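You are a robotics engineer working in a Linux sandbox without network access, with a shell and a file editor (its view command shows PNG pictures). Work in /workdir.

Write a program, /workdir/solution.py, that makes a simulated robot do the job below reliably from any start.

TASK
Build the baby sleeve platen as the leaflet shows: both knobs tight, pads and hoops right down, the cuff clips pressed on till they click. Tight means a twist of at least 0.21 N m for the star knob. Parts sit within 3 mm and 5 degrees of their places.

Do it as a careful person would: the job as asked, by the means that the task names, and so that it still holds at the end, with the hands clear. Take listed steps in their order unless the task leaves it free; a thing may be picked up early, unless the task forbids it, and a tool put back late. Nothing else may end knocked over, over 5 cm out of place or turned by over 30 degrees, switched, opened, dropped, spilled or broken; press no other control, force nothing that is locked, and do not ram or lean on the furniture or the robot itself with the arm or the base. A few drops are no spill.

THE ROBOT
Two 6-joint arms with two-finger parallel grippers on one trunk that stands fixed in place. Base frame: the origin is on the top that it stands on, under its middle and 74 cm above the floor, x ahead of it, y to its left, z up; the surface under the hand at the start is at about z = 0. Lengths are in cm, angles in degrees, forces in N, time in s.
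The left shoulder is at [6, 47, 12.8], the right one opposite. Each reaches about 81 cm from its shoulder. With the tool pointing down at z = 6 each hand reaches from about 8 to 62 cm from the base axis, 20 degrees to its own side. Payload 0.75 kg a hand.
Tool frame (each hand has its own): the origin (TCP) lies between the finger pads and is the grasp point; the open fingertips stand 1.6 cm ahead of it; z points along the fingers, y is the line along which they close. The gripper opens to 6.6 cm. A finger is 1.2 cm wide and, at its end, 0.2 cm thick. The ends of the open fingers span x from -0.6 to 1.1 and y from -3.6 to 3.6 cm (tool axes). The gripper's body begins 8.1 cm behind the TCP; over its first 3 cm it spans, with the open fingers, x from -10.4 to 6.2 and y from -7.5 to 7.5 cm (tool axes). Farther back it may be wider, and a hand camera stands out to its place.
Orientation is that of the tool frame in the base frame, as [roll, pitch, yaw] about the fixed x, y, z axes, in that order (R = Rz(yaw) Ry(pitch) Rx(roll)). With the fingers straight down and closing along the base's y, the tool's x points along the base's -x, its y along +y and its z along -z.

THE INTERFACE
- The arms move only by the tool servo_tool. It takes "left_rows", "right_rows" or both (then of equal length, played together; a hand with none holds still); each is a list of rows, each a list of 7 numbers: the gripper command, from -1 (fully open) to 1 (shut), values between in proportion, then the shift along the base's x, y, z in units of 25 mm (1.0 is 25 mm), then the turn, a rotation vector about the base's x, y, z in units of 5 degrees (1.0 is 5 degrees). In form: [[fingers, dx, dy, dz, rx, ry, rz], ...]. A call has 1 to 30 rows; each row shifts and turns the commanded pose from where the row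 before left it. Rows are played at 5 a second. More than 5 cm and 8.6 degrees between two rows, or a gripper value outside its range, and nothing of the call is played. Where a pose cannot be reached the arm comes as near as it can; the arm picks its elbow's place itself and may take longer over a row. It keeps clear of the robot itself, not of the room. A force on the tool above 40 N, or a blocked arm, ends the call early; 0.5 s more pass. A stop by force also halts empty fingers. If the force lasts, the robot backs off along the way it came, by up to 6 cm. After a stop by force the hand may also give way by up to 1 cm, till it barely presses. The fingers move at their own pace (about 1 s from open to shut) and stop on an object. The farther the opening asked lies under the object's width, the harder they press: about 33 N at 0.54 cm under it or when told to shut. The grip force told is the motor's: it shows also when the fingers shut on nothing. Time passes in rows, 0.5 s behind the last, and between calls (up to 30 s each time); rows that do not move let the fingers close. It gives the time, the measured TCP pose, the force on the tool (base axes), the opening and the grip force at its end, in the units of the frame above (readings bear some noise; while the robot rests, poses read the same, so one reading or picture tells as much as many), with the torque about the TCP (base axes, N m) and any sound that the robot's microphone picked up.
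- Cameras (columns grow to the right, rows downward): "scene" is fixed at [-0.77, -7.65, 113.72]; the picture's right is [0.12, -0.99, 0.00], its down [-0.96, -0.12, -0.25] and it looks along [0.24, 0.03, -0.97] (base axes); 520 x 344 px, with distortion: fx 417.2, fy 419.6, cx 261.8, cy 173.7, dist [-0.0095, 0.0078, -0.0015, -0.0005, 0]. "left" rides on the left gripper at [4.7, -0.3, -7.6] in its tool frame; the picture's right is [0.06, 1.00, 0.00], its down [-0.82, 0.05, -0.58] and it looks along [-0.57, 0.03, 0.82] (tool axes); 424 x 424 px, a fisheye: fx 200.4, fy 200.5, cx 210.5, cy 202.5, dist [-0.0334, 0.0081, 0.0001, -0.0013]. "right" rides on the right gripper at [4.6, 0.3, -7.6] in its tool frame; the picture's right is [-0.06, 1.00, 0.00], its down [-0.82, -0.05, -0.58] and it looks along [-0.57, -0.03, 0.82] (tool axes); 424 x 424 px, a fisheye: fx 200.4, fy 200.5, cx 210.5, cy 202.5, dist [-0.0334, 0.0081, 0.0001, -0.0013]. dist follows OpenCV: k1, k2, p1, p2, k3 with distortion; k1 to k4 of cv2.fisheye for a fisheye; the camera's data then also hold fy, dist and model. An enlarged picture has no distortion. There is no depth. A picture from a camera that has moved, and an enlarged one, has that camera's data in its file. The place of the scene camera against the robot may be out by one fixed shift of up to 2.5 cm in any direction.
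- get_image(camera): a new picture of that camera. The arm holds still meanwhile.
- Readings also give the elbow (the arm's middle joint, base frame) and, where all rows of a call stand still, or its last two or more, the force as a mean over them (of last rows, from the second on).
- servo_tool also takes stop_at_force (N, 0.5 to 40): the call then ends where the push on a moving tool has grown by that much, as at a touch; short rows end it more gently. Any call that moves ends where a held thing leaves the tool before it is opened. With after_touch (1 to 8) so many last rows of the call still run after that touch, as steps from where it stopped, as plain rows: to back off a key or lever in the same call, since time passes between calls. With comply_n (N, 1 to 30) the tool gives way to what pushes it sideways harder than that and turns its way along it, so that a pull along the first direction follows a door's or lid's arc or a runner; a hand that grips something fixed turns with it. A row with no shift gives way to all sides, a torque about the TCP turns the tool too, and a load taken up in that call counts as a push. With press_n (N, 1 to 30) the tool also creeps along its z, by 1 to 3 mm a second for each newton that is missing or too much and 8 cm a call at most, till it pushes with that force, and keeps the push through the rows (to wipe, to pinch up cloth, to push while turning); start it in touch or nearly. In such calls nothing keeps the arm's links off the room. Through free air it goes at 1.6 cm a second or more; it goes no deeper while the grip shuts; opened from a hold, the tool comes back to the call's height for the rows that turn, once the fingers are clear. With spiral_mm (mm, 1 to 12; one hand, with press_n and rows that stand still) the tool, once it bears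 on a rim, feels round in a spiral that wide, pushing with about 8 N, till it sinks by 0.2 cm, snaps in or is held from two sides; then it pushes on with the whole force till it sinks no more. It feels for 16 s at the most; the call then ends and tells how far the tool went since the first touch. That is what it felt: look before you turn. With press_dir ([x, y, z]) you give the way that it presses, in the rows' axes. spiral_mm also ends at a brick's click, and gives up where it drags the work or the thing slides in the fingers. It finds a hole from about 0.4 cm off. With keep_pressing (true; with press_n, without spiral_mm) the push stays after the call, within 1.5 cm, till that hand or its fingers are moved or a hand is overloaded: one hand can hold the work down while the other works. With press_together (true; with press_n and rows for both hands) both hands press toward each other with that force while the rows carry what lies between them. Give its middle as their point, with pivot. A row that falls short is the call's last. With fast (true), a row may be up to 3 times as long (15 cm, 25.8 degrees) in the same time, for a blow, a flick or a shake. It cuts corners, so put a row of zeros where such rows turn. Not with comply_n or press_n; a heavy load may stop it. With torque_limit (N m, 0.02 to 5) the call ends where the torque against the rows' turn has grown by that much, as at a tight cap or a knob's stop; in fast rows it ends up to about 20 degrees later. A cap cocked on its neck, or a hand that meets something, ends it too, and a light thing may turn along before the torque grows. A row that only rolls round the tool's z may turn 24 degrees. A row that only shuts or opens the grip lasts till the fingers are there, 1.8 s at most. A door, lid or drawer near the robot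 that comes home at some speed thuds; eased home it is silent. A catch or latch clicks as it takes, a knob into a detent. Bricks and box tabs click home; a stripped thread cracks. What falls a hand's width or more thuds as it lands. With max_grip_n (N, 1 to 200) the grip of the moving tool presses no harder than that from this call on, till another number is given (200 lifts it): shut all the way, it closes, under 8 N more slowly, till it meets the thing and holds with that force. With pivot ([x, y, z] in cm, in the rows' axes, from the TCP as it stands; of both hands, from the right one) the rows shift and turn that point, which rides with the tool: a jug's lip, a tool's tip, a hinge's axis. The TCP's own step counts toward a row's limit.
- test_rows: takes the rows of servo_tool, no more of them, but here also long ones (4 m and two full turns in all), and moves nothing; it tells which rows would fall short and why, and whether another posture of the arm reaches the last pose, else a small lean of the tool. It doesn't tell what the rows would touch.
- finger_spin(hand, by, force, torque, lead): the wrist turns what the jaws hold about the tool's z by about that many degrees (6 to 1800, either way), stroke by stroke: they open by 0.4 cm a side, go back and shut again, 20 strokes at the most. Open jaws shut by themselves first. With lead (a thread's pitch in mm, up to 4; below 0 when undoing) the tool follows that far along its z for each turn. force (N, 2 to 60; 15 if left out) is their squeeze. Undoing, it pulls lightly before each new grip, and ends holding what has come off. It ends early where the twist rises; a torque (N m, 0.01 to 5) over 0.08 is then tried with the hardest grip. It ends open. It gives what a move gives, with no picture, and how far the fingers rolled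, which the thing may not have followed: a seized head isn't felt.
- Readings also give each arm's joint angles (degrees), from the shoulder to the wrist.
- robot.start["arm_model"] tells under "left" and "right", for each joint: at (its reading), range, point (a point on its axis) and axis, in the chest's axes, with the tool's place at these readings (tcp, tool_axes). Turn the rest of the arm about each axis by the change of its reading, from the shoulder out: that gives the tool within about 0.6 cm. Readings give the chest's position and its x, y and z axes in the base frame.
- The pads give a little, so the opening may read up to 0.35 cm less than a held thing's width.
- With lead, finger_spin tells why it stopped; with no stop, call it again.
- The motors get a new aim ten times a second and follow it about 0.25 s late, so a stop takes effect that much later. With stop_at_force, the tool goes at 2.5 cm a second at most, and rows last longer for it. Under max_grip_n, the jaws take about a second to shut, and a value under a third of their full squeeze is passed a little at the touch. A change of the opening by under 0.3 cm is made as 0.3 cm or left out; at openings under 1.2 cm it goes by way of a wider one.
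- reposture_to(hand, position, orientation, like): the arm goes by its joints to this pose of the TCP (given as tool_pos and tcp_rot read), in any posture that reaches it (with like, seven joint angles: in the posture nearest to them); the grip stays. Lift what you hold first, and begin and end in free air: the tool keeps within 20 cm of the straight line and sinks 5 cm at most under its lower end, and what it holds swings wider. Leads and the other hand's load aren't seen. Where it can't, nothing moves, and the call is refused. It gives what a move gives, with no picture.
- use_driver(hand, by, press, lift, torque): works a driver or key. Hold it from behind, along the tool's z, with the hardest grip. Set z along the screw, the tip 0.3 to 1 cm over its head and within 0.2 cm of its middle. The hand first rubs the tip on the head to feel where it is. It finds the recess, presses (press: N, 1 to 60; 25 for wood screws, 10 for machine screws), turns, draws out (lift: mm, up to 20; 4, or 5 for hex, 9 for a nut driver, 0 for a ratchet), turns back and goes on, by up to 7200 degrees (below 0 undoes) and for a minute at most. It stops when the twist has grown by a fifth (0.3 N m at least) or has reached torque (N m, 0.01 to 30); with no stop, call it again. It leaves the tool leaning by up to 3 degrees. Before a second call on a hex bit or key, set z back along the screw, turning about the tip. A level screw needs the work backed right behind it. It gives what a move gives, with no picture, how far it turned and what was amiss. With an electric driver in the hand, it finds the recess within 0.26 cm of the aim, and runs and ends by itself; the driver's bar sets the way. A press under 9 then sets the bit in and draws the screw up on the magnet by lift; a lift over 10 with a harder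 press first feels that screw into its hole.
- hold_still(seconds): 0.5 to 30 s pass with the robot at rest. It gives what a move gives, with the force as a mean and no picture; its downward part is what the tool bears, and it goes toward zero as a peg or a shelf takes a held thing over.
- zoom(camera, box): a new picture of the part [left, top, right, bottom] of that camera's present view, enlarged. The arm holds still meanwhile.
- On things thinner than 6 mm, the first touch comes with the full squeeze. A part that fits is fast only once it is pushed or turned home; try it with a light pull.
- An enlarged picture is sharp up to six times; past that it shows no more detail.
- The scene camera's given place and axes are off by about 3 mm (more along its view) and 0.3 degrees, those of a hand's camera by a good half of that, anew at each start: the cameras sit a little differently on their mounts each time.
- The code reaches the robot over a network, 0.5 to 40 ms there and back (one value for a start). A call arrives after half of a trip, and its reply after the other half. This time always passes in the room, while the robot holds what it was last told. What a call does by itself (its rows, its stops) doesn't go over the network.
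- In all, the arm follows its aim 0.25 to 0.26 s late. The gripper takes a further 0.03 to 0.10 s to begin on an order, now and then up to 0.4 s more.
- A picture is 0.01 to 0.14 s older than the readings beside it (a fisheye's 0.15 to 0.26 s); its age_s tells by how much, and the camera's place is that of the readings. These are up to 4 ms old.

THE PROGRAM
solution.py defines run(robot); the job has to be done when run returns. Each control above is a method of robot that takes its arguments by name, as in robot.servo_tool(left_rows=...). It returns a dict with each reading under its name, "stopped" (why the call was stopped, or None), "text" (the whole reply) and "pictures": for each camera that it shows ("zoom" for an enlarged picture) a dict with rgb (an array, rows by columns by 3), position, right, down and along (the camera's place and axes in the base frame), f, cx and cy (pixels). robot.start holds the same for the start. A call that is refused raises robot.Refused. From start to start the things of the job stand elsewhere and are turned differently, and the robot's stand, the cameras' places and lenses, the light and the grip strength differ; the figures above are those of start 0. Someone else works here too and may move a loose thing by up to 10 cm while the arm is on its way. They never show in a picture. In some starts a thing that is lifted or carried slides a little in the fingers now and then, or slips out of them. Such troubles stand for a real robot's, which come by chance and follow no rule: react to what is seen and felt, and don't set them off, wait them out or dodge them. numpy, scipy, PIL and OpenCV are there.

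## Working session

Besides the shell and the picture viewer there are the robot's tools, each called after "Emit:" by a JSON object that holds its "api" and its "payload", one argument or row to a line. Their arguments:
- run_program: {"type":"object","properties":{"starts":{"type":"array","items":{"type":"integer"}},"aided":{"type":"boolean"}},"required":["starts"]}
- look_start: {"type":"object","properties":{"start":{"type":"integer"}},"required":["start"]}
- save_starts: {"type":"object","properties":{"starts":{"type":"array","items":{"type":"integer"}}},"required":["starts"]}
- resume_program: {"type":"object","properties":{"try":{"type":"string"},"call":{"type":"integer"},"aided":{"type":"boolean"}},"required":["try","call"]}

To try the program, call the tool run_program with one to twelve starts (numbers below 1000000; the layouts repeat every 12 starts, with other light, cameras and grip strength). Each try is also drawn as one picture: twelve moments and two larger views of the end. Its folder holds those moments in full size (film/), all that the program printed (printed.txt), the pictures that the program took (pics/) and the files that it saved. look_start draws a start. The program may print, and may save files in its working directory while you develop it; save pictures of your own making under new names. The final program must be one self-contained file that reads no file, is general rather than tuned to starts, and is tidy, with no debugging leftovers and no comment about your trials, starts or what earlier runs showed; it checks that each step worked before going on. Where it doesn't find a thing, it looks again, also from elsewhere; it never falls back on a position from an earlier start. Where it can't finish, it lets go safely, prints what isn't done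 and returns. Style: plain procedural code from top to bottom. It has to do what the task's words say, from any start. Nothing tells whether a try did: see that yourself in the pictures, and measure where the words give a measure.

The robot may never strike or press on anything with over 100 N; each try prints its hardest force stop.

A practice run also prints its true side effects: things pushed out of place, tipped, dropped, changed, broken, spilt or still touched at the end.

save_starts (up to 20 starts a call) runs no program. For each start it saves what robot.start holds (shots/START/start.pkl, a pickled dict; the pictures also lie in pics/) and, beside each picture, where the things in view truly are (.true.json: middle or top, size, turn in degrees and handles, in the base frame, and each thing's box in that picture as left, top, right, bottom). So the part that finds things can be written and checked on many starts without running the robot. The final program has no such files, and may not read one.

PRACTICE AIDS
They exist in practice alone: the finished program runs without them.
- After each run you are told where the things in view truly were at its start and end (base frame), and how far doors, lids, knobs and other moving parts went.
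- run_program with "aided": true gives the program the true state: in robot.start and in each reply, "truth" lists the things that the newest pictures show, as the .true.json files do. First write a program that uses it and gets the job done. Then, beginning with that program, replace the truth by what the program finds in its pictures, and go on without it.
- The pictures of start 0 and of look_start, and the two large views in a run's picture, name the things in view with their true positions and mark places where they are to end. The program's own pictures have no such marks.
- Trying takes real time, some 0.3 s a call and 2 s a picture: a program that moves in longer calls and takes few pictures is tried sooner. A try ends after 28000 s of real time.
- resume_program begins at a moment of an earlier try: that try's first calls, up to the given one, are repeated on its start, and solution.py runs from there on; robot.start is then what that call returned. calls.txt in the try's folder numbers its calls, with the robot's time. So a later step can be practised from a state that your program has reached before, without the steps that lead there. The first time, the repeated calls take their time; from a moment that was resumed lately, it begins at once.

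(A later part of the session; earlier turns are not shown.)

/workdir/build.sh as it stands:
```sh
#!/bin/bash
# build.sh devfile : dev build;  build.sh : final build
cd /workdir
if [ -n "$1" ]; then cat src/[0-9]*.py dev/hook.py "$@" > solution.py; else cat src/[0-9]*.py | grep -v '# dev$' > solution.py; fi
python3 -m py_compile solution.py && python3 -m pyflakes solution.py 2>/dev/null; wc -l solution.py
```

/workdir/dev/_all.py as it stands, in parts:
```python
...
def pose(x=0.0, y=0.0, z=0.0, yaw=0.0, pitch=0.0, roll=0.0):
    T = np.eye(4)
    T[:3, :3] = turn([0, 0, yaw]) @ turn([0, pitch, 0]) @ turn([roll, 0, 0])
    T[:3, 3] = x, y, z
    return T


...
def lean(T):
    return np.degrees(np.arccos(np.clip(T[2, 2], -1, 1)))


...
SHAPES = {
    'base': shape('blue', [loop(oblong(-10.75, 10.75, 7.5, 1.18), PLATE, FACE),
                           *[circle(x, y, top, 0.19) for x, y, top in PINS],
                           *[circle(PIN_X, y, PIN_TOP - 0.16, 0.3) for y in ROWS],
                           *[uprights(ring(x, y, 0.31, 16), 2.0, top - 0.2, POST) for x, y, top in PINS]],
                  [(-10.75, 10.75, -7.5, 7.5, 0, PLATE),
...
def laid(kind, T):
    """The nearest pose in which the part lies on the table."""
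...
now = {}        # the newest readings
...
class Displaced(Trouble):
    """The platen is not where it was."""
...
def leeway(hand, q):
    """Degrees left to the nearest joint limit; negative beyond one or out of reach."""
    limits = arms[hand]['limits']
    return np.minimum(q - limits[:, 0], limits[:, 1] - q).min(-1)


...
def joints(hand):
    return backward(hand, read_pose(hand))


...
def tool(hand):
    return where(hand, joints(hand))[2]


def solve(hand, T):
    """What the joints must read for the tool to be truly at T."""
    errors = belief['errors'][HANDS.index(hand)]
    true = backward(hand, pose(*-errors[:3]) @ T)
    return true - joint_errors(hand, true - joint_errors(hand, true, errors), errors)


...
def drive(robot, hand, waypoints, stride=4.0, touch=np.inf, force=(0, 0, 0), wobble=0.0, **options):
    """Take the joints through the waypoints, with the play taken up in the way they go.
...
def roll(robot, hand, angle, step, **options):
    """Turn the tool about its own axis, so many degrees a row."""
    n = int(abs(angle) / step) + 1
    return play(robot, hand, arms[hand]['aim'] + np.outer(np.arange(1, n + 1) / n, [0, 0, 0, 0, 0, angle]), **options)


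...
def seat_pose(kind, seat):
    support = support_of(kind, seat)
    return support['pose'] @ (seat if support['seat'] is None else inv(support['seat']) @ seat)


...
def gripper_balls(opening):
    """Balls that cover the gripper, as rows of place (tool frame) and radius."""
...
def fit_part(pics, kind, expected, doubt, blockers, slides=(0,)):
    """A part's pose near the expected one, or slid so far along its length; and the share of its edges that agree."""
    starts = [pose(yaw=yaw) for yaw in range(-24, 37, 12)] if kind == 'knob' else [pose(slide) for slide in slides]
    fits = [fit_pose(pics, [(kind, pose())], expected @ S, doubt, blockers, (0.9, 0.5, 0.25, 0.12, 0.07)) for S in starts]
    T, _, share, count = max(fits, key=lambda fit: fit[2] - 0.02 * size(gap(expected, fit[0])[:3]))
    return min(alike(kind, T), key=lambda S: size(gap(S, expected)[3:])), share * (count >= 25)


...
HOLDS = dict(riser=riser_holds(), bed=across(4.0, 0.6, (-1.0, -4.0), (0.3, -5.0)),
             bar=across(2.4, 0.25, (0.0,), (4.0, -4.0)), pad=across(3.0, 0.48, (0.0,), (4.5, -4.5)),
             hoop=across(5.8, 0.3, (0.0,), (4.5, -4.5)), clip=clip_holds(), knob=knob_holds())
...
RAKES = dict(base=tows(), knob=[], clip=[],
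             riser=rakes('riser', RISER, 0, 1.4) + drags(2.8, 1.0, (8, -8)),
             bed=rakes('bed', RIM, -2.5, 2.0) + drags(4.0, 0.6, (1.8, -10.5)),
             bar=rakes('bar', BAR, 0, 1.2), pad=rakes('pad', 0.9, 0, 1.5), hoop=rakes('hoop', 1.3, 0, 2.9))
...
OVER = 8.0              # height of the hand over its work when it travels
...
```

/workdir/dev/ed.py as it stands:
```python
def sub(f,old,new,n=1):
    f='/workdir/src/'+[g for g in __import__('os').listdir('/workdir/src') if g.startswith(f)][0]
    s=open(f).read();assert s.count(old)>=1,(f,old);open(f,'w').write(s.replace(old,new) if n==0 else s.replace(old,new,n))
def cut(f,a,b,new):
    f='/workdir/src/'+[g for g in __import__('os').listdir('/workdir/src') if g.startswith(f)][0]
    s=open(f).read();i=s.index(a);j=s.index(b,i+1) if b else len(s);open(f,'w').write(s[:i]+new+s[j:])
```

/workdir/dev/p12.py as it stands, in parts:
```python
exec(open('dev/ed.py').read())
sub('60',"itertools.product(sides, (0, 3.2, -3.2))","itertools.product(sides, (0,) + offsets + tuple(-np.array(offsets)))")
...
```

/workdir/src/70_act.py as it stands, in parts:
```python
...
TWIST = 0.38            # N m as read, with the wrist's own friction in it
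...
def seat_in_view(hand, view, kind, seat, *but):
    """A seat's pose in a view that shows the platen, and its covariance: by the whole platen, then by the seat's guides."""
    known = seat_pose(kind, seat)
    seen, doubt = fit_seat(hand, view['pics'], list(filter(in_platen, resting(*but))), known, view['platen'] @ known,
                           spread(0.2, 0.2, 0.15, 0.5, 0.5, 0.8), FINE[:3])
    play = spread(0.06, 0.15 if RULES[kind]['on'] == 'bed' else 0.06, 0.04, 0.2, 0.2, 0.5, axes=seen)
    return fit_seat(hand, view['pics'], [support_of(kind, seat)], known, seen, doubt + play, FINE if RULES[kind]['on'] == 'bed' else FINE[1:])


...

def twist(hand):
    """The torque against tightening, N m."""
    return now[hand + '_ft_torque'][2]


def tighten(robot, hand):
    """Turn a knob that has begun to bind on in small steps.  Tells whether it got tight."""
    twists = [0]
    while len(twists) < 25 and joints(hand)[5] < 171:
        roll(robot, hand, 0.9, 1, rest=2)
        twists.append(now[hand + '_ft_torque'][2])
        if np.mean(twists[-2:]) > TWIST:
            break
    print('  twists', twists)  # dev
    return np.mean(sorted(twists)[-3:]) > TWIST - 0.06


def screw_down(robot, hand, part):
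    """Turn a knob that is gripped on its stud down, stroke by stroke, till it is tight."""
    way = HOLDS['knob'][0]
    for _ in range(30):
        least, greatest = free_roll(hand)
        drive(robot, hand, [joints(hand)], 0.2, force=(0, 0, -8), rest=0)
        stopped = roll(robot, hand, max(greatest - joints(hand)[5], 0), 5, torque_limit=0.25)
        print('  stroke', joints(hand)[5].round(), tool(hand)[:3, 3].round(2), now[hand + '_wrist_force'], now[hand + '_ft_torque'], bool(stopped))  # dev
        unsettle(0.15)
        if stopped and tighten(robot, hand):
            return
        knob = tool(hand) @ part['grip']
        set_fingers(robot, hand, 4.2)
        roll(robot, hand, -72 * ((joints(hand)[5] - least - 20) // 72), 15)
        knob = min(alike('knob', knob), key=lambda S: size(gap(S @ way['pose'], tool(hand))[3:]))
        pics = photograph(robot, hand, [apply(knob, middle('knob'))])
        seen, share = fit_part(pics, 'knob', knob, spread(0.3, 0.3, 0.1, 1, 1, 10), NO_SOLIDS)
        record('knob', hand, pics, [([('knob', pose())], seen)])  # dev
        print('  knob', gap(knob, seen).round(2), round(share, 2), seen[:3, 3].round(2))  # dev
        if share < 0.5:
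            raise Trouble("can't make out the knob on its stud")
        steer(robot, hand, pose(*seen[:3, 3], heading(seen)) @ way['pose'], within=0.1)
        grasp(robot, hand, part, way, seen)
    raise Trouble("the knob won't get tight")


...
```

```bash
cd /workdir && sed -n 1,225p src/60_plan.py
```

```text
# ---------------------------------------------------------------- holds and seats

FINGERTIP = (0.36, 0, TIP)      # the middle between the fingertips, in the tool frame


def hold(width, point, yaw, pitch, cost=0.0, gape=2.0, lead=0.36, builds=True):
    """A way to take a part that is so wide: the tool's pose on it, with the fingertips' middle at the point.

    builds tells whether the part can be built in from this hold."""
    return dict(pose=pose(*point, yaw, pitch, 180) @ pose(-lead, 0, -TIP), width=width,
                gape=min(width + gape, OPEN), cost=cost, builds=builds)


def across(width, tip, places, ends=()):
    """Holds across a long part, with the fingertips so high: at places along it, and near its ends to move it."""
    return [hold(width, (x, 0, tip + 0.5 * np.sin(np.radians(abs(pitch)))), yaw, pitch, 0.7 * k + (pitch / 17) ** 2,
                 1.6, builds=x in places and abs(pitch) <= 30)
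            for k, x in enumerate(places + ends) for yaw in (0, 180) for pitch in (0, 15, -15, 30, -30, 42, -42)]


def clip_holds():
    """By the ends of the tab when it stands; and, to move it, by the ends of its body or tab at any slant."""
    holds = [hold(2.46, (0, 0, 1.8), yaw, pitch, abs(pitch) / 8) for yaw in (0, 180) for pitch in (0, 15, -15)]
    slants = list(itertools.product((0, 180), (45, -45, 52, -52, 38, -38, 90, -90, 70, -70, 110, -110, 0, 20, -20)))
    holds += [hold(5.2, apply(pose(0, 0, 0.8, yaw, pitch), (0, 0, -0.3)), yaw, pitch, 1.0, builds=False) for yaw, pitch in slants]
    for yaw, pitch in slants:
        sine = np.sin(np.radians(pitch))
        if 30 < abs(pitch) <= 90:
            holds.append(hold(2.46, apply(pose(yaw=yaw), (-0.3 * sine, 0, 1.8 + 0.75 * sine ** 2)), yaw, pitch, 3.0, builds=False))
    return holds


def knob_holds():
    """From above; and at a steep slant, to stand it up when it has fallen over."""
    holds = [hold(2.8, (0, 0, 1.0), yaw, pitch, (pitch / 20) ** 2, lead=0, builds=pitch == 0)
             for yaw in range(0, 360, 72) for pitch in (0, 20, -20, 40, -40)]
    for yaw, pitch, way in itertools.product(range(0, 360, 24), (32, 48, 82, 128, 136), (1, -1)):
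        if pitch < 90 or yaw % 72 == 0:
            tip = apply(pose(0, 0, 1.5, yaw, pitch), (0, 0, -0.1 if pitch > 90 else -0.6))
            holds.append(hold(2.8, tip, yaw + 90 - 90 * way, way * pitch, 6.0, builds=False))
    return holds


def riser_holds():
    """As it stands, and as it lies when it has fallen over."""
    lying = [way for way in across(3.0, 1.7, (), (0.0, 4.0, -4.0)) if way['pose'][2, 2] < -0.9]
    return across(2.8, 1.0, (2.0, -1.0), (4.5, -4.5)) + [dict(way, pose=inv(ON_SIDE) @ way['pose']) for way in lying]


HOLDS = dict(riser=riser_holds(), bed=across(4.0, 0.6, (-1.0, -4.0), (0.3, -5.0)),
             bar=across(2.4, 0.25, (0.0,), (4.0, -4.0)), pad=across(3.0, 0.48, (0.0,), (4.5, -4.5)),
             hoop=across(5.8, 0.3, (0.0,), (4.5, -4.5)), clip=clip_holds(), knob=knob_holds())


def pushes(x, top, gape):
    """Ways to press a built-in part down with the fingertips so far apart."""
    return [dict(hold(0, (x, 0, top), yaw, pitch, (pitch / 15) ** 2), gape=gape)
            for yaw in range(0, 360, 180 if gape else 45) for pitch in (0, 15, -15, 30, -30)]


FASTENINGS = dict(riser=pushes(5, RISER, 0), bed=pushes(8.4, BED, 0), bar=pushes(0, BAR, 0), pad=pushes(0, 0.9, 1.2),
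                  hoop=pushes(0, 1.3, 4.9), **{kind: [way for way in HOLDS[kind] if way['builds']] for kind in ('knob', 'clip')})


def rakes(kind, top, x, half):
    """Ways to draw a part along with the open fingertips behind a long side: straight, or round its far corner.

    The fingers turn the part when they are offset from its middle.  A rake has the tool's poses
    when it touches the part, at several slants, the run-up to them, and the arc of its pull."""
    ways, low = [], max(top - 1.1, 0.35)
    for inward, along in itertools.product((1, -1), (0, 1.8, 3.2, -1.8, -3.2)):
        side = pose(x, -inward * half, 0, inward * 90)
        hull = apply(inv(side), SHAPES[kind]['hull'])
        pivot = apply(side, (hull[:, 0].max(), hull[:, 1].min() if along > 0 else hull[:, 1].max(), 0))
        touches = [side @ pose(-(top - low) * np.tan(np.radians(slant + 14)), along, low, pitch=slant)
                   @ pose(yaw=flip, roll=180) @ pose(0.13 if flip else -0.86, 0, -TIP)
                   for slant in (0, 15, 30, 42, 48) for flip in (0, 180)]
        ways.append(dict(touches=np.array(touches), direction=side[:3, 0], run_up=0.8, gape=OPEN, pivot=pivot,
                         radius=apply(inv(side), pivot)[1] - along if along else np.inf))
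    return ways


def tows():
    """The same for the base, which is too heavy to rake: the fingers grip a pin, and the base trails behind it."""
    ways = []
    for (x, y, _), course in itertools.product(PINS, range(0, 360, 30)):
        direction = turn([0, 0, course])[:, 0]
        radius = (TRAIL ** 2 + x ** 2 + y ** 2) / np.cross((x, y, 0), direction)[2]
        touches = [pose(x, y, 3.7, yaw, pitch, 180) @ pose(-0.36) for yaw in range(0, 360, 30) for pitch in (0, 20, -20, 40, -40)]
        ways.append(dict(touches=np.array(touches), direction=direction, run_up=0.0, gape=2.6, width=0.55,
                         pivot=(x, y, 0) + radius * np.cross(UP, direction), radius=radius))
    return ways


def drags(width, tip, ends):
    """The same for a part that is gripped too near an end to be lifted: it slides straight along."""
    holds = across(width, tip, ends)
    return [dict(holds[0], touches=np.array([way['pose'] for way in holds]), direction=turn([0, 0, course])[:, 0],
                 run_up=0.0, radius=np.inf) for course in range(0, 360, 45)]


def raked(way, length):
    """A part's motion, in its own frame, when the fingers draw it so far."""
    if way['radius'] == np.inf:
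        return pose(*way['direction'] * length)
    return pose(*way['pivot'], np.degrees(length / way['radius'])) @ pose(*-way['pivot'])


TRAIL = 7.5             # how far from its middle the base rubs on the table, on the whole
RAKES = dict(base=tows(), knob=[], clip=[],
             riser=rakes('riser', RISER, 0, 1.4) + drags(2.8, 1.0, (8, -8)),
             bed=rakes('bed', RIM, -2.5, 2.0) + drags(4.0, 0.6, (1.8, -10.5)),
             bar=rakes('bar', BAR, 0, 1.2), pad=rakes('pad', 0.9, 0, 1.5), hoop=rakes('hoop', 1.3, 0, 2.9))


def seat_rule(seats, on, entry, keys, stages, slack=0.5, lead=0.0):
    """Where a kind goes (poses on the base) and what guides it there.

    Its guides take it at the keys (x, y on the part); it first meets them entry cm above
    its seat, lead cm along its length.  It is lowered to each of the stages (heights) in
    turn, and may then be slack cm too high."""
    return dict(seats=seats, on=on, entry=entry, keys=np.c_[keys, np.zeros(len(keys))], stages=stages, slack=slack, lead=(lead, 0, 0))


BED_X, DECK = STUD_X - BED_HOLE, PLATE + RISER
RULES = dict(
    riser=seat_rule([pose(STUD_X - 8, y, PLATE) for y in ROWS], 'base', STUD_TOP - PLATE, [(8, 0), (1.7, 0)], (4.5, 3.1, 0), lead=8),
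    bed=seat_rule([pose(BED_X, y, DECK) for y in ROWS], 'base', STUD_TOP - DECK, [(BED_HOLE, 0), (5.3, 0)], (1.5, 0), lead=BED_HOLE),
    bar=seat_rule([pose(STUD_X, 0, DECK + BED, 90)], 'base', STUD_TOP - DECK - BED, [(ROW_Y, 0), (-ROW_Y, 0)], (1.2, 0)),
    knob=seat_rule([pose(STUD_X, y, DECK + BED + BAR) for y in ROWS], 'base', STUD_TOP - DECK - BED - BAR, [(0, 0)], (0.55,), 0.3),
    pad=seat_rule([pose(BED_X + POCKET_X, y, DECK + FLOOR) for y in ROWS], 'bed', RIM - FLOOR, [(6, 0), (-6, 0)], (0.05,), 0.35),
    hoop=seat_rule([pose(BED_X + POCKET_X, y, DECK + BED) for y in ROWS], 'bed', RIM - BED + 0.3, [(7, 0), (-7, 0)], (0,)),
    clip=seat_rule([pose(BED_X + PEG_X, y, DECK + BED) for y in ROWS], 'bed', RIM - BED, [(0, 1.8), (0, -1.8)], (0.4,)))
ORDER = list(RULES)
OVER = 8.0              # height of the hand over its work when it travels


def loose(kind):
    return [part for part in resting() if part['kind'] == kind and part['seat'] is None]


def built(kind):
    return [part for part in parts if part['kind'] == kind and part['seat'] is not None]


def finished(part):
    """Whether a built-in part is home, or has been tried often enough."""
    return part['home'] or part['tries'] >= 3


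def free_seats(kind):
    return [seat for seat in RULES[kind]['seats'] if all(size(gap(seat, part['seat'])[:3]) > 2 for part in built(kind))]


def support_of(kind, seat, among=parts):
    supports = [part for part in among if part['kind'] == RULES[kind]['on'] and in_platen(part)]
    return min(supports, key=lambda part: 0 if part['seat'] is None else abs(part['seat'][1, 3] - seat[1, 3]))


def platen(site, steps):
    """The platen as it will stand at the site when so many kinds of part are built in."""
    return [dict(kind='base', pose=site, seat=None)] + [dict(kind=kind, pose=site @ seat, seat=seat)
                                                        for kind in ORDER[:steps] for seat in RULES[kind]['seats']]


# ---------------------------------------------------------------- planning

setbacks = {}           # extra costs of the holds that have failed, by kind, hand and hold


def pose_costs(hand, poses, opening, solids, touched=NO_SOLIDS):
    """How awkward each tool pose is, with the way down to it; infinite where it can't be taken.

    Only the fingertips may come near the table and the touched solids."""
    q, over = solve(hand, poses), solve(hand, pose(z=OVER) @ poses)
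    free = np.minimum(leeway(hand, q), leeway(hand, over))
    good = (free > 0.4) & (poses[:, 2, 2] < -0.55)
    costs = np.full(len(poses), np.inf)
    if good.any():
        balls = gripper_balls(opening)
        room = np.min([clearance(hand, q[good], solids, balls, table=False), clearance(hand, over[good], solids, balls) - 1,
                       clearance(hand, q[good], touched, balls[balls[:, 3] > 0.2])], 0)
        stretch = np.linalg.norm(poses[good, :3, 3] - arms[hand]['shoulder'], axis=1)
        costs[good] = np.where(room > 0.2, 3 * ramp(room, 1.5, 0) + 4 * ramp(free[good], 8, 0) ** 2 + stretch / 25, np.inf)
    return costs


def hold_costs(kind, poses, solids, touched=NO_SOLIDS, building=False):
    """Costs of holding a part at each of the poses: an array by pose, hand and hold."""
    poses = np.reshape(poses, (-1, 4, 4))
    costs = np.full((len(poses), 2, len(HOLDS[kind])), np.inf)
    for (i, hand), (k, way) in itertools.product(enumerate(HANDS), enumerate(HOLDS[kind])):
        if len(poses) and (way['builds'] or not building):
            costs[:, i, k] = (pose_costs(hand, poses @ way['pose'], way['gape'], solids, touched)
                              + way['cost'] * (1 if building else 0.3) + setbacks.get((kind, hand, k), 0))
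    return costs


def fixed_solids(*but):
    return np.concatenate([solids_of(resting(*but)), trunk_solids()])


def taking_costs(part):
    """Costs of taking a loose part where it lies: an array by hand and hold.  A camera under the hand sees it badly."""
    beneath = list(filter(in_platen, resting())) if perched(part) else []
    camera_side = np.array([(part['pose'] @ way['pose'])[2, 0] for way in HOLDS[part['kind']]])
    return hold_costs(part['kind'], part['pose'], fixed_solids(part, *beneath), solids_of(beneath))[0] + 3 * ramp(camera_side, -0.45, -0.75)


def seat_costs(part, seat, site):
    """Costs of building a part in at a seat: an array by the seat's equal poses, hand and hold."""
    kind = part['kind']
    standing = platen(site, ORDER.index(kind))
    support = support_of(kind, seat, standing)
    others = [other_part for other_part in standing if other_part is not support] + built(kind)
    solids = np.concatenate([solids_of(others), solids_of([the('leaflet')] if the('leaflet')['pose'] is not None else []), trunk_solids()])
    return hold_costs(kind, alike(kind, raised(site @ seat, RULES[kind]['stages'][-1])), solids, solids_of([support]), building=True)


def hulls_at(kind, poses):
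    return np.einsum('...hi,pi->...ph', poses[..., :3, :3], SHAPES[kind]['hull']) + poses[..., None, :3, 3]
```

```bash
cd /workdir && cat src/40_world.py
```

```text
# ---------------------------------------------------------------- the room
# A part is a dict: its kind, its pose (None while it is lost), and once it is built in,
# its seat, which is its pose on the base, its sway there, whether it is fast (screwed tight or clicked on),
# and whether it has been seen to be home.

parts = []
NO_SOLIDS = np.zeros((0, 6, 4))
scene = {}          # the scene camera's place and the error of its height; the table's sides
SWAY = 1.3          # how far a part can turn on its pins
FOOT = 11.2, 7.0    # radius and height of the room round its foot that an arm refuses to enter
OVERHANG = 3.5      # how far the arms may go beyond the table's sides


def the(kind):
    return next(part for part in parts if part['kind'] == kind)


def carried(part):
    return any(arms[hand]['load'] is part for hand in HANDS)


def resting(*but):
    """The parts whose places are known and that are not in a hand."""
    return [part for part in parts if part['pose'] is not None and not carried(part) and all(part is not p for p in but)]


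def in_platen(part):
    return part['kind'] == 'base' or part['seat'] is not None


def perched(part):
    """Whether a loose part lies on something instead of on the table."""
    return part['seat'] is None and not np.allclose(laid(part['kind'], part['pose']), part['pose'], atol=0.01)


def carrier(part):
    """The part that this one moves with: its bed, or else itself."""
    return support_of(part['kind'], part['seat']) if part['seat'] is not None and RULES[part['kind']]['on'] == 'bed' else part


def seat_pose(kind, seat):
    support = support_of(kind, seat)
    return support['pose'] @ (seat if support['seat'] is None else inv(support['seat']) @ seat)


def move_platen(T):
    """Note the base's pose, and with it that of all that is built in."""
    the('base')['pose'] = T
    for part in (part for kind in ORDER for part in built(kind)):
        pivot = RULES[part['kind']]['keys'].mean(0)
        part['pose'] = None if T is None else seat_pose(part['kind'], part['seat']) @ pose(*pivot, part['sway']) @ pose(*-pivot)


def group_of(some, origin):
    return [(part['kind'], inv(origin) @ part['pose']) for part in some]


def bodies_of(some, origin):
    """Parts as bodies for a fit, one for each part; those that are built in can sway about their guides."""
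    bodies = []
    for part in some:
        sway = np.zeros(6)
        if part['seat'] is not None:
            pivot = apply(part['pose'], RULES[part['kind']]['keys'].mean(0))
            sway = SWAY / 2 * np.r_[np.radians(np.cross(UP, origin[:3, 3] - pivot)), UP]
        bodies.append((group_of([p for p in some if carrier(p) is part], origin), np.outer(sway, sway)))
    return bodies


def solids_of(some, T=np.eye(4)):
    return np.concatenate([NO_SOLIDS, *[placed(SHAPES[part['kind']]['solids'], T @ part['pose']) for part in some]])


def beam(a, b, half):
    along = unit(b - a)
    across = unit(np.cross(along, [0.01, 0.02, 1]))
    T = pose(*a)
    T[:3, :3] = np.c_[along, across, np.cross(along, across)]
    return placed(block(-half, size(b - a) + half, -half, half, -half, half), T)


def octagon(centre, radius, height):
    side = 0.42 * radius
    return [placed(block(-radius, radius, -side, side, -2, height), pose(*centre, 0, yaw)) for yaw in (0, 45, 90, 135)]


def trunk_solids():
    """The pole with its head, and the two plinths that the arms turn on."""
    origin = pose(*belief['errors'][:, :2].mean(0))
    solids = [block(-3.8, 3.8, -3.8, 3.8, 0, 7), beam(np.array([0, 0, 5.0]), np.array([-16, 0, 56.0]), 2.5),
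              block(-18, -10, -6, 6, 60, 74), *octagon((0, 0), 5, 1)]
    for hand in HANDS:
        solids += octagon(arms[hand]['shoulder'][:2], 10.5, 2) + octagon(arms[hand]['shoulder'][:2], 7, 17)
    return placed(np.array(solids), origin)


def arm_solids(hand, q):
    """Upper arm, forearm, and the gripper with its fingers."""
    elbow, wrist, T = where(hand, q)
    return np.array([beam(arms[hand]['shoulder'] + [0, 0, 4], elbow, 4.5), beam(elbow, wrist, 4.0),
                     placed(block(-12.5, 6.5, -4, 4, -20, -7), T), placed(block(-3, 3, -8, 8, -12, -4), T),
                     placed(block(-2, 2.5, -5.5, 5.5, -4, 2), T)])


def other(hand):
    return HANDS[1 - HANDS.index(hand)]


def obstacles(hand, *but):
    return np.concatenate([solids_of(resting(*but)), trunk_solids(), arm_solids(other(hand), joints(other(hand)))])


@functools.lru_cache(maxsize=200)
def gripper_balls(opening):
    """Balls that cover the gripper, as rows of place (tool frame) and radius."""
    balls = []
    for side, back in itertools.product((1, -1), (0, 0.8, 1.7, 2.7, 4, 5.5, 7.2)):
        for outer in (1, -1) if back else (1,):
            ends = [finger_corner(side, across, outer, back, opening) for across in (1, -1)]
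            balls += [[*point, 0.06 * back] for point in np.linspace(*ends, 3 if back > 1 else 2)]
    for box in ((-2.5, 2.5, -7.5, 7.5, -11, -7.6), (5.9, 5.9, -1.2, 1.2, -9.6, -7.4), (-10.7, -5, -2.5, 2.5, -10.3, -10.3),
                (-12.2, -12.2, -2.5, 2.5, -13.4, -13.4), (-8.7, 3, -2.5, 2.5, -16, -16)):
        balls += [[*point, 0.6] for point in lattice(box, 5.1)]
    return np.array(balls)


def inside_sides(points):
    """How far points lie inside the nearer side of the table."""
    return np.minimum(points[..., 1] - scene['sides'][0], scene['sides'][1] - points[..., 1])


def clearance(hand, q, solids, balls, table=True):
    """For each row of joints, how far the balls on the tool and the arm stay from the solids and the room's limits."""
    elbow, wrist, T = where(hand, q)
    on_tool, as_read = (np.einsum('nij,pj->npi', S[:, :3, :3], balls[:, :3]) + S[:, None, :3, 3] for S in (T, forward(hand, q)))
    upper = about(2, q[:, 0]) @ about(1, q[:, 1])
    on_arm = np.stack([elbow + share * (wrist - elbow) for share in np.linspace(0, 1, 5)]
                      + [elbow + upper @ (-6, side, 0) for side in (3, -3)], 1)
    points, radii = np.concatenate([on_tool, on_arm], 1), np.r_[balls[:, 3], np.full(5, 4.5), 2.0, 2.0]
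    room = np.minimum(distances(points, solids), inside_sides(points) + OVERHANG)
    off_foot = np.maximum(np.linalg.norm(as_read[..., :2] - arms[hand]['shoulder'][:2], axis=2) - FOOT[0], as_read[..., 2] - FOOT[1])
    if table:
        room = np.minimum(room, points[..., 2])
    return np.minimum((room - radii).min(1), (off_foot - balls[:, 3])[:, :len(gripper_balls(OPEN))].min(1))


def tool_balls(hand):
    """The gripper as it is now, with what it holds."""
    balls, load = gripper_balls(round(now[hand + '_grip_width'], 1)), arms[hand]['load']
    if load is None:
        return balls
    hull = apply(load['grip'], SHAPES[load['kind']]['hull'])
    return np.vstack([balls, np.c_[hull, np.zeros(len(hull))]])


# ---------------------------------------------------------------- routes

TUCKED = np.array([0, -20.0, 100, 0, 100, 0])
STANCES = (TUCKED, np.array([0, -5.0, 75, 0, 110, 0]), np.array([0, -5.0, 105, 0, 80, 0]))


def detours(hand, a, b):
    """Ways from the joints a to the joints b, as lists of waypoints."""
    def lifted(q, height):
        return solve(hand, raised(where(hand, q)[2], height))

    def drawn_in(q, stance, roll):
        return np.r_[q[0], stance[1:5], roll[5]]
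    yield [b]
    for height in (4, 9, 16):
        yield [lifted(a, height), b]
        yield [lifted(b, height), b]
        yield [lifted(a, height), lifted(b, height), b]
    for stance, height in itertools.product(STANCES, (0, 8)):
        for first, second in ((a, b), (a, a), (b, b)):
            yield [lifted(a, height), drawn_in(a, stance, first), drawn_in(b, stance, second), lifted(b, height), b]


def travel(robot, hand, goal):
    """Take the arm to these joints, clear of everything that is known."""
    start, solids, balls = joints(hand), obstacles(hand), tool_balls(hand)
    wanted = min(2.5, clearance(hand, np.array([start, goal]), solids, balls).min() - 0.3)
    best, most = None, -np.inf
    for way in detours(hand, start, goal):
        if leeway(hand, np.array(way)).min() < min(0, leeway(hand, np.array([start, goal])).min()) - 0.5:
            continue
        room = clearance(hand, paced(hand, [start, *way], 2.5), solids, balls).min()
        if room > most:
            best, most = way, room
        if room >= wanted:
            break
    print('  travel', hand, goal.round(), 'ways', best and len(best), 'room', round(most, 1), round(wanted, 1))  # dev
    if most < min(0.5, wanted):
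        raise Trouble('no clear way')
    stopped = drive(robot, hand, best)
    if stopped:
        raise Trouble(stopped)


def park(robot, hand):
    if np.abs(joints(hand) - TUCKED).max() > 8:
        travel(robot, hand, TUCKED)
```

```bash
cd /workdir && sed -n 225,393p src/60_plan.py && cat src/80_job.py
```

```text
def footprint(site):
    """The room over the table that the finished platen takes, and that the base passes on its way there."""
    return np.array([placed(block(-16.5, 10.75, -7.7, 7.7, -1, 8), site), placed(block(-10.75, 10.75, -7.5, 7.5, -1, 8), the('base')['pose'])])


def free_places(part, site):
    """A spread of poses at which a part can be put down, away from other parts and the platen's site."""
    kind, shape = part['kind'], SHAPES[part['kind']]
    solids = np.concatenate([fixed_solids(part), placed(footprint(site), pose(), 1.5)])
    spots = lattice((15, 51, -48, 48, 0, 0), 3)
    rests = [pose()]
    if lean(part['pose']) > 45:
        rests = [TIPPING] if kind == 'riser' else rests + [S for rest in shape['rests'][1:2] for S in alike(kind, rest)]
    turns = np.array([pose(yaw=yaw) @ rest @ pose(*-middle(kind) * (1, 1, 0))
                      for rest in rests for yaw in range(0, 360 // (shape['symmetry'] if len(rests) == 1 else 1), 30)])
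    poses = np.array([pose(*spot) for spot in spots])[:, None] @ turns
    room = np.array([np.minimum(distances(hull, solids), inside_sides(hull) - 2).min(-1) for hull in hulls_at(kind, poses)])
    liking = room.clip(max=5) - np.abs(spots[:, :1] - 32) / 30
    chosen = []
    for x, y in itertools.product((21, 33, 45), range(-42, 43, 12)):
        near = np.nonzero((np.abs(spots[:, :2] - (x, y)) <= 6).all(1))[0]
        chosen += [poses[near[s], t] for t, s in enumerate(liking[near].argmax(0)) if room[near[s], t] > 1.2]
    return np.reshape(chosen, (-1, 4, 4))


def cheapest(plans):
    return min(plans, key=lambda plan: plan['cost'], default=dict(cost=np.inf))


def best_carry(part, total, targets, final):
    """The cheapest of the carries, whose costs are given by target, hand and hold."""
    k, i, j = np.unravel_index(total.argmin(), total.shape)
    return dict(cost=total.min(), part=part, hand=HANDS[i], hold=j, target=targets[k], final=final)


def plan_direct(part, seat, site):
    """The carry that takes a part straight to a seat."""
    return best_carry(part, taking_costs(part) + seat_costs(part, seat, site), alike(part['kind'], seat), True)


def plan_staged(part, site):
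    """The carry to a place on the table from which the part gets to a seat best."""
    kind, places, taking = part['kind'], free_places(part, site), taking_costs(part)
    if not len(places) or taking.min() == np.inf:
        return dict(cost=np.inf)
    there = hold_costs(kind, places, np.concatenate([fixed_solids(part), solids_of(platen(site, ORDER.index(kind) + 1))]))
    onward = np.min([seat_costs(part, seat, site).min(0) for seat in free_seats(kind)], 0)
    for _ in range(3):
        from_place = np.minimum((there + onward).min((1, 2)) + 8, 100)
        by_place = there + from_place[:, None, None]
        onward = np.minimum(onward, by_place.min(0))
    return best_carry(part, taking + by_place, places, False)


def plan_rake(part, judge, solids):
    """The best way to draw a part along the table past the solids; judge gives the costs of an array of its poses."""
    kind, T, lengths, plans = part['kind'], part['pose'], np.array([1.5, 2.5, 3.5, 4.5, 6, 7.5, 9, 11, 13]), []
    ends = np.reshape([T @ raked(way, length) for way in RAKES[kind] for length in lengths], (-1, 4, 4))
    verdicts = judge(ends).reshape(-1, len(lengths))
    for (way, ends, verdict), hand in itertools.product(zip(RAKES[kind], ends.reshape(-1, len(lengths), 4, 4), verdicts), HANDS):
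        starts = T @ pose(*-way['run_up'] * way['direction']) @ way['touches']
        first = pose_costs(hand, starts, way['gape'], solids, solids_of([part])) + 4 * (1 + starts[:, 2, 2])
        if first.min() == np.inf or verdict.min() == np.inf:
            continue
        hulls = hulls_at(kind, np.array([T, *ends]))
        room, to_trunk = distances(hulls, solids).min(-1), distances(hulls, trunk_solids()).min(-1)
        grazing = ramp(np.minimum.accumulate(room[1:]), min(0.6, room[0] - 0.4), -1.0)
        clear = (grazing < 1) & (np.minimum.accumulate(to_trunk[1:]) > min(0.6, to_trunk[0] - 0.4))
        last = pose_costs(hand, (ends[:, None] @ way['touches']).reshape(-1, 4, 4), way['gape'], solids).reshape(len(ends), -1)
        outcome = np.where(clear, verdict + 2 * ramp(room[1:], 2.5, 0.5) + 8 * grazing + lengths / 6, np.inf)
        total = first + 0.3 * np.maximum.accumulate(last) + outcome[:, None] + (way['radius'] != np.inf)
        k, j = np.unravel_index(total.argmin(), total.shape)
        plans.append(dict(cost=total.min() + setbacks.get((kind, hand, 'rake'), 0), part=part, hand=hand, hold='rake', rake=way,
                          touch=way['touches'][j], length=lengths[k], target=ends[k]))
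    return cheapest(plans)


def plan_fetch(part, site):
    """A move that gets a loose part out of the way, or to where it can be built in from."""
    kind, solids = part['kind'], fixed_solids(part)
    plan = plan_staged(part, site)
    if plan['cost'] < np.inf:
        return plan

    def judge(poses):
        gain = poses[:, 0, 3] - part['pose'][0, 3]
        return np.minimum(hold_costs(kind, poses, solids).min((1, 2)), np.where(gain > 1, 40 - gain, np.inf))
    return plan_rake(part, judge, solids)


def site_costs(sites):
    """For each of an array of poses of the base, the cost of the seat that is hardest to reach, and of beds near the trunk."""
    costs = []
    for kind in ORDER:
        for seat in RULES[kind]['seats']:
            goals = sites[:, None] @ np.array(alike(kind, seat))
            costs.append(hold_costs(kind, goals, trunk_solids(), building=True).reshape(len(sites), -1).min(1))
    room = distances(hulls_at('bed', sites[:, None] @ np.array(RULES['bed']['seats'])), trunk_solids()).min((1, 2))
    return np.max(costs, 0) + np.where(room > 1.0, 4 * ramp(room, 2.5, 1.0), np.inf)


def plan_site():
    """The move that the base needs for all its seats to be within reach, or None."""
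    base = the('base')
    present = site_costs(base['pose'][None])[0]
    print('  site', round(present, 1))  # dev
    if present < 7.5:
        return None

    def judge(sites):
        gain = sites[:, 0, 3] - base['pose'][0, 3]
        return np.minimum(2 * site_costs(sites), np.where(gain > 1, 60 - gain, np.inf))
    plan = plan_rake(base, judge, trunk_solids())
    return plan if plan['cost'] < 2 * present + 5 else None


def in_the_way(part, site):
    """Whether a loose part lies where the platen will be, or would be hard to take beside it."""
    kind, base = part['kind'], the('base')
    room = distances(hulls_at(kind, part['pose']), footprint(site)).min()
    if room > 8:
        return False
    solids = np.concatenate([fixed_solids(part, base), solids_of([dict(base, pose=site)])])
    alone, beside = (hold_costs(kind, part['pose'], np.concatenate([solids, more])).min()
                     for more in (NO_SOLIDS, solids_of(platen(site, ORDER.index(kind) + 1))))
    return beside > alone + 4 or (room < 0.8 and (kind != 'riser' or site is not base['pose']))


def preparations():
    """Moves to make while the base is bare: clear its site, draw it there, and fetch what can't be gripped."""
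    siting = plan_site()
    site = the('base')['pose'] if siting is None else siting['target']
    everything = [part for kind in ORDER for part in loose(kind)]
    yield from (plan_fetch(part, site) for part in everything if in_the_way(part, site))
    if siting:
        yield siting
    yield from (plan_fetch(part, site) for part in everything if taking_costs(part).min() == np.inf)


def plan_fastening(part):
    """The best way to press or screw a built-in part home."""
    kind = part['kind']
    beneath = [p for p in resting() if in_platen(p) and (p['seat'] is None or abs(p['seat'][1, 3] - part['seat'][1, 3]) < 6)]
    return cheapest(dict(cost=pose_costs(hand, (part['pose'] @ way['pose'])[None], way['gape'], fixed_solids(*beneath), solids_of(beneath))[0]
                         + way['cost'] + setbacks.get((kind, hand, ('fasten', k)), 0), part=part, hand=hand, hold=('fasten', k), way=way)
                    for hand in HANDS for k, way in enumerate(FASTENINGS[kind]))


def plan_move(kind):
    """The next move, when it is the turn of this kind."""
    site = the('base')['pose']
    for part in (part for some in ORDER for part in loose(some) if perched(part)):
        plan = cheapest(plan_direct(part, seat, site) for seat in free_seats(kind) if part['kind'] == kind)
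        plan = plan if plan['cost'] < np.inf else plan_fetch(part, site)
        if plan['cost'] < np.inf:
            return plan
    for part in built(kind):
        if not finished(part):
            return plan_fastening(part)
    for plan in () if built('riser') else preparations():
        if plan['cost'] < np.inf:
            return plan
    plans = [plan_direct(part, seat, site) for part in loose(kind) for seat in free_seats(kind)]
    costs = np.minimum([plan['cost'] for plan in plans], 50)
    print('  plan', kind, costs.round(1))  # dev
    if costs.min(initial=50) < 50:
        return plans[np.argmin(costs + 0.9 * costs[::-1] * (len(costs) == 4))]
    return cheapest(plan_fetch(part, site) for part in loose(kind))


# ---------------------------------------------------------------- the job

KIT = dict(base=1, leaflet=1, bed=2, hoop=2, riser=2, bar=1, pad=2, knob=2, clip=2)
PATIENCE = 30           # so many steps may go wrong before the job is given up


def set_up(robot):
    now.update(robot.start)
    parts[:] = [dict(kind=kind, pose=None, seat=None, sway=0.0, fast=False, home=False, tries=0, source=None)
                for kind, count in KIT.items() for _ in range(count)]
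    scene.update(eye=np.array(now['pictures']['scene']['position']), lift=None, sides=[-53.0, 53.0])
    gains.clear()
    setbacks.clear()
    forget_errors()
    for hand in HANDS:
        set_up_arm(hand)
    find_sides(balanced(now['pictures']['scene'], white_gains(now['pictures']['scene']['rgb'])))


def carry_out(robot, plan):
    hand, part = plan['hand'], plan['part']
    print('PLAN', part['kind'], hand, plan['hold'], plan.get('final'), plan.get('target', pose())[:3, 3].round(1), round(plan['cost'], 1), 't', now['t'])  # dev
    make_ready(robot, hand)
    arms[hand]['busy'] = True
    if 'rake' in plan:
        rake(robot, hand, plan)
    elif 'way' in plan:
        fasten(robot, hand, part, plan['way'])
    else:
        pick(robot, hand, part, HOLDS[part['kind']][plan['hold']])
        checkpoint(part['kind'] + ' held', hand=hand, target=plan['target'])  # dev
        if plan['final']:
            build_in(robot, hand, plan['target'])
        else:
            put_down(robot, hand, plan['target'])
    arms[hand]['busy'] = False


def draw_back(robot):
    """Lift a hand whose step went wrong off the work.  It keeps a loose part that it still holds."""
    for hand in HANDS:
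        part = arms[hand]['load']
        if part is not None and not holding(hand):
            part.update(pose=None, seat=None)
        if arms[hand]['busy'] and (part is None or part['pose'] is None or in_platen(part)):
            let_go(robot, hand)
        elif arms[hand]['busy']:
            rise(robot, hand, max(OVER - apply(tool(hand) @ part['grip'], SHAPES[part['kind']]['hull'])[:, 2].min(), 2))
        arms[hand]['busy'] = False


def empty_hands(robot):
    """Put down what the hands hold: where it is easiest, or else where it came from."""
    for hand in HANDS:
        part = arms[hand]['load']
        if part is not None:
            arms[hand]['busy'] = True
            places = [part['pose'], *free_places(part, the('base')['pose'])]
            poses = np.array(places) @ inv(part['first grip'])
            costs = pose_costs(hand, poses, round(part['width'] + 1, 1), fixed_solids(part))
            put_down(robot, hand, places[np.argmin(costs + np.linalg.norm(poses[:, :3, 3] - tool(hand)[:3, 3], axis=1) / 8)])
            arms[hand]['busy'] = False


def next_kind():
    return next((kind for kind in ORDER if free_seats(kind) or not all(map(finished, built(kind)))), None)


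def take_stock(robot, lacking):
    """Look for parts if more than lacking are missing, or one that is needed now; then empty the hands."""
    kind = next_kind()
    if len(missing()) > lacking or (free_seats(kind) and not loose(kind)) or the('base')['pose'] is None:
        search(robot)
    if the('base')['pose'] is None:
        raise Trouble("can't find the base")
    for hand in HANDS:
        if not arms[hand]['calibrated']:
            make_ready(robot, hand)
    empty_hands(robot)


def work(robot):
    """Take step after step.  After one that went wrong, look again and plan anew."""
    troubles, lacking, displaced = 0, 0, False
    while next_kind() and troubles < PATIENCE:
        plan, kind = None, next_kind()
        try:
            checkpoint(kind)  # dev
            draw_back(robot)
            if displaced:
                displaced = False
                for hand in HANDS:
                    park(robot, hand)
                move_platen(None)
            take_stock(robot, lacking)
            lacking = len(missing())
            plan = plan_move(kind)
            if plan['cost'] == np.inf:
                raise Trouble("can't find a way to go on with the %s" % kind)
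            carry_out(robot, plan)
        except (Trouble, robot.Refused) as trouble:
            print('Trying again:', trouble)
            truths(robot, '', plan['part']['kind'] if plan and 'part' in plan else '')  # dev
            displaced = isinstance(trouble, Displaced)
            troubles += 1 if plan is None or plan['cost'] < np.inf else 5
            if plan and plan['cost'] < np.inf:
                key = plan['part']['kind'], plan['hand'], plan['hold']
                setbacks[key] = 2 * setbacks.get(key, 0) + 1


def stand_clear(robot):
    """Put down what is still held, and draw both arms in."""
    for step in (draw_back, empty_hands, draw_back, *[functools.partial(park, hand=hand) for hand in HANDS]):
        try:
            step(robot)
        except (Trouble, robot.Refused) as trouble:
            print('While clearing the hands:', trouble)


def run(robot):
    set_up(robot)
    work(robot)
    stand_clear(robot)
    for kind in ORDER:
        left = len(RULES[kind]['seats']) - sum(part['home'] for part in built(kind))
        if left:
            print('Not done: %d of the %ss, not built in or not seen to be home' % (left, kind))
```

```bash
cd /workdir && cp -r src dev/src_ctx10 && cat dev/ed.py && python3 - <<'E'
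exec(open('dev/ed.py').read())
sub('60',"""    Only the fingertips may come near the table and the touched solids.\"\"\"
    q, over = solve(hand, poses), solve(hand, pose(z=OVER) @ poses)
    free = np.minimum(leeway(hand, q), leeway(hand, over))
    good = (free > 0.4) & (poses[:, 2, 2] < -0.55)
    costs = np.full(len(poses), np.inf)
    if good.any():
        balls = gripper_balls(opening)
""","""    Only the fingertips may come near the table and the touched solids.\"\"\"
    q, over, balls = solve(hand, poses), solve(hand, pose(z=OVER) @ poses), gripper_balls(opening)
    free = np.minimum(leeway(hand, q), leeway(hand, over))
    lowest = (poses[:, 2, :3] @ balls[balls[:, 3] == 0, :3].T).min(1) + poses[:, 2, 3]
    good = (free > 0.4) & (poses[:, 2, 2] < -0.55) & (lowest > 0.08)
    costs = np.full(len(poses), np.inf)
    if good.any():
""")
sub('70',"""    twists = [0]
    while len(twists) < 25 and joints(hand)[5] < 171:
        roll(robot, hand, 0.9, 1, rest=2)
        twists.append(now[hand + '_ft_torque'][2])
        if np.mean(twists[-2:]) > TWIST:
            break
    print('  twists', twists)  # dev
    return np.mean(sorted(twists)[-3:]) > TWIST - 0.06
""","""    twists = [0]
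    while len(twists) < 40 and joints(hand)[5] < 171 and np.mean(twists[-2:]) <= TWIST:
        roll(robot, hand, 0.9, 1, rest=2)
        twists.append(now[hand + '_ft_torque'][2])
    print('  twists', twists)  # dev
    return np.mean(twists[-2:]) > TWIST or np.mean(twists[-3:]) > TWIST - 0.05
""")
cut('70',"def twist(hand):","def tighten(robot, hand):","")
sub('70',"""        if stopped and tighten(robot, hand):
            return
        knob = tool(hand) @ part['grip']
""","""        tight = stopped and tighten(robot, hand)
        drive(robot, hand, [joints(hand)], 0.2, force=(0, 0, -0.5))
        if tight:
            return
        knob = tool(hand) @ part['grip']
""")
sub('70',"""    known = seat_pose(kind, seat)
    state, share = fit_part(pics""","""    if not pics:
        raise Displaced('the platen is not where it was')
    known = seat_pose(kind, seat)
    state, share = fit_part(pics""")
E
grep -n "twist(" src/*.py dev/hook.py dev/e14.py; sed -n 320,362p src/70_act.py; cat sims.sh; cat dev/opt.py dev/e14.py
```

```text
def sub(f,old,new,n=1):
    f='/workdir/src/'+[g for g in __import__('os').listdir('/workdir/src') if g.startswith(f)][0]
    s=open(f).read();assert s.count(old)>=1,(f,old);open(f,'w').write(s.replace(old,new) if n==0 else s.replace(old,new,n))
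def cut(f,a,b,new):
    f='/workdir/src/'+[g for g in __import__('os').listdir('/workdir/src') if g.startswith(f)][0]
    s=open(f).read();i=s.index(a);j=s.index(b,i+1) if b else len(s);open(f,'w').write(s[:i]+new+s[j:])
    return (max(joints(hand)[5] + blocked[blocked < 0].max(initial=-999) + 6, -168),
            min(joints(hand)[5] + blocked[blocked > 0].min(initial=999) - 6, 168))


def tighten(robot, hand):
    """Turn a knob that has begun to bind on in small steps.  Tells whether it got tight."""
    twists = [0]
    while len(twists) < 40 and joints(hand)[5] < 171 and np.mean(twists[-2:]) <= TWIST:
        roll(robot, hand, 0.9, 1, rest=2)
        twists.append(now[hand + '_ft_torque'][2])
    print('  twists', twists)  # dev
    return np.mean(twists[-2:]) > TWIST or np.mean(twists[-3:]) > TWIST - 0.05


def screw_down(robot, hand, part):
    """Turn a knob that is gripped on its stud down, stroke by stroke, till it is tight."""
    way = HOLDS['knob'][0]
    for _ in range(30):
        least, greatest = free_roll(hand)
        drive(robot, hand, [joints(hand)], 0.2, force=(0, 0, -8), rest=0)
        stopped = roll(robot, hand, max(greatest - joints(hand)[5], 0), 5, torque_limit=0.25)
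        print('  stroke', joints(hand)[5].round(), tool(hand)[:3, 3].round(2), now[hand + '_wrist_force'], now[hand + '_ft_torque'], bool(stopped))  # dev
        unsettle(0.15)
        tight = stopped and tighten(robot, hand)
        drive(robot, hand, [joints(hand)], 0.2, force=(0, 0, -0.5))
        if tight:
            return
        knob = tool(hand) @ part['grip']
        set_fingers(robot, hand, 4.2)
        roll(robot, hand, -72 * ((joints(hand)[5] - least - 20) // 72), 15)
        knob = min(alike('knob', knob), key=lambda S: size(gap(S @ way['pose'], tool(hand))[3:]))
        pics = photograph(robot, hand, [apply(knob, middle('knob'))])
        seen, share = fit_part(pics, 'knob', knob, spread(0.3, 0.3, 0.1, 1, 1, 10), NO_SOLIDS)
        record('knob', hand, pics, [([('knob', pose())], seen)])  # dev
        print('  knob', gap(knob, seen).round(2), round(share, 2), seen[:3, 3].round(2))  # dev
        if share < 0.5:
            raise Trouble("can't make out the knob on its stud")
        steer(robot, hand, pose(*seen[:3, 3], heading(seen)) @ way['pose'], within=0.1)
        grasp(robot, hand, part, way, seen)
    raise Trouble("the knob won't get tight")


def drive_home(robot, hand, part):
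#!/bin/bash
echo "$@" | tr ' ' '\n' | OMP_NUM_THREADS=1 OPENBLAS_NUM_THREADS=1 xargs -P2 -n1 python3 dev/sim.py > /tmp/sims.txt
sort -n /tmp/sims.txt | awk '{n=gsub(/\[[a-z]/,"&"); r=gsub(/RAKE/,"&"); printf "%s:%s/%d/%d ", $1,$2,n,r}'; echo; grep FAIL /tmp/sims.txt | sed -e 's/ (*[0-9]*)//g' | cut -c1-420
PATIENCE = 10
job = run


def run(robot):
    import sys
    global set_up
    robot = Counted(robot)
    out, sys.stdout = sys.stdout, open('out.txt', 'w', buffering=1)
    if 'STATE' in globals():
        set_up = restore
    try:
        job(robot)
    except Stop:
        pass
    finally:
        save()
        sys.stdout = out
        print('next', next_kind(), [(p['kind'], p['tries']) for p in parts if p['kind'] in RULES and not (p['home'] and p['tries'] == 1)])
```

```bash
cd /workdir && ./build.sh dev/opt.py dev/e14.py && python3 - <<'E'
import numpy as np, solution as S
def low(P,gape):
    b=S.gripper_balls(gape);return (P[2,:3]@b[b[:,3]==0,:3].T).min()+P[2,3]
for kind,H in S.HOLDS.items():
    l=np.array([low(w['pose'],w['gape']) for w in H if w['pose'][2,2]<-0.55]);print(kind,len(l),(l<=0.08).sum(),l.min().round(2))
for kind,R in S.RAKES.items():
    l=np.array([low(t,w['gape']) for w in R for t in w['touches']] or [9]);print('rake',kind,len(l),(l<=0.08).sum(),l.min().round(2))
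for kind in ('clip','knob'):
  for rest in S.SHAPES[kind]['rests']:
    T=S.laid(kind,rest)
    l=np.array([low(T@w['pose'],w['gape']) for w in S.HOLDS[kind] if (T@w['pose'])[2,2]<-0.55] or [9]);print(kind,round(S.lean(T)),len(l),(l<=0.08).sum(),np.sort(l).round(2)[:12])
E
./sims.sh 0 1 2 3 4 5 6 7 8 9 10 11
```

```text
2533 solution.py
riser 56 0 1.0
bed 56 0 0.6
bar 42 0 0.25
pad 42 0 0.48
hoop 42 0 0.3
clip 36 0 0.23
knob 85 0 0.45
rake base 2880 0 2.03
rake knob 1 0 9
rake clip 1 0 9
rake riser 324 0 1.0
rake bed 324 0 0.5
rake bar 100 0 0.35
rake pad 100 0 0.35
rake hoop 100 0 0.35
clip 0 36 0 [0.23 0.23 0.23 0.23 0.24 0.24 0.24 0.24 0.26 0.26 0.26 0.26]
clip 90 22 0 [0.23 0.23 0.23 0.23 0.24 0.24 0.24 0.24 0.26 0.26 0.26 0.26]
knob 0 85 0 [0.45 0.45 0.45 0.45 0.45 0.71 0.71 0.71 0.71 0.71 0.73 0.73]
knob 82 33 22 [-0.94 -0.94 -0.94 -0.94 -0.85 -0.85 -0.85 -0.85 -0.54 -0.54 -0.27 -0.27]
knob 82 30 22 [-0.94 -0.94 -0.94 -0.94 -0.85 -0.85 -0.85 -0.85 -0.27 -0.27 -0.27 -0.27]
knob 82 30 22 [-0.94 -0.94 -0.94 -0.94 -0.85 -0.85 -0.85 -0.85 -0.27 -0.27 -0.27 -0.27]
knob 180 20 0 [0.35 0.35 0.35 0.35 0.35 0.35 0.35 0.35 0.35 0.35 0.38 0.38]
0:OK/8/2 1:OK/6/2 2:OK/2/1 3:OK/4/1 4:OK/5/2 5:OK/5/0 6:OK/8/1 7:OK/8/2 8:OK/4/1 9:OK/4/2 10:OK/5/2 11:OK/8/1 
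```

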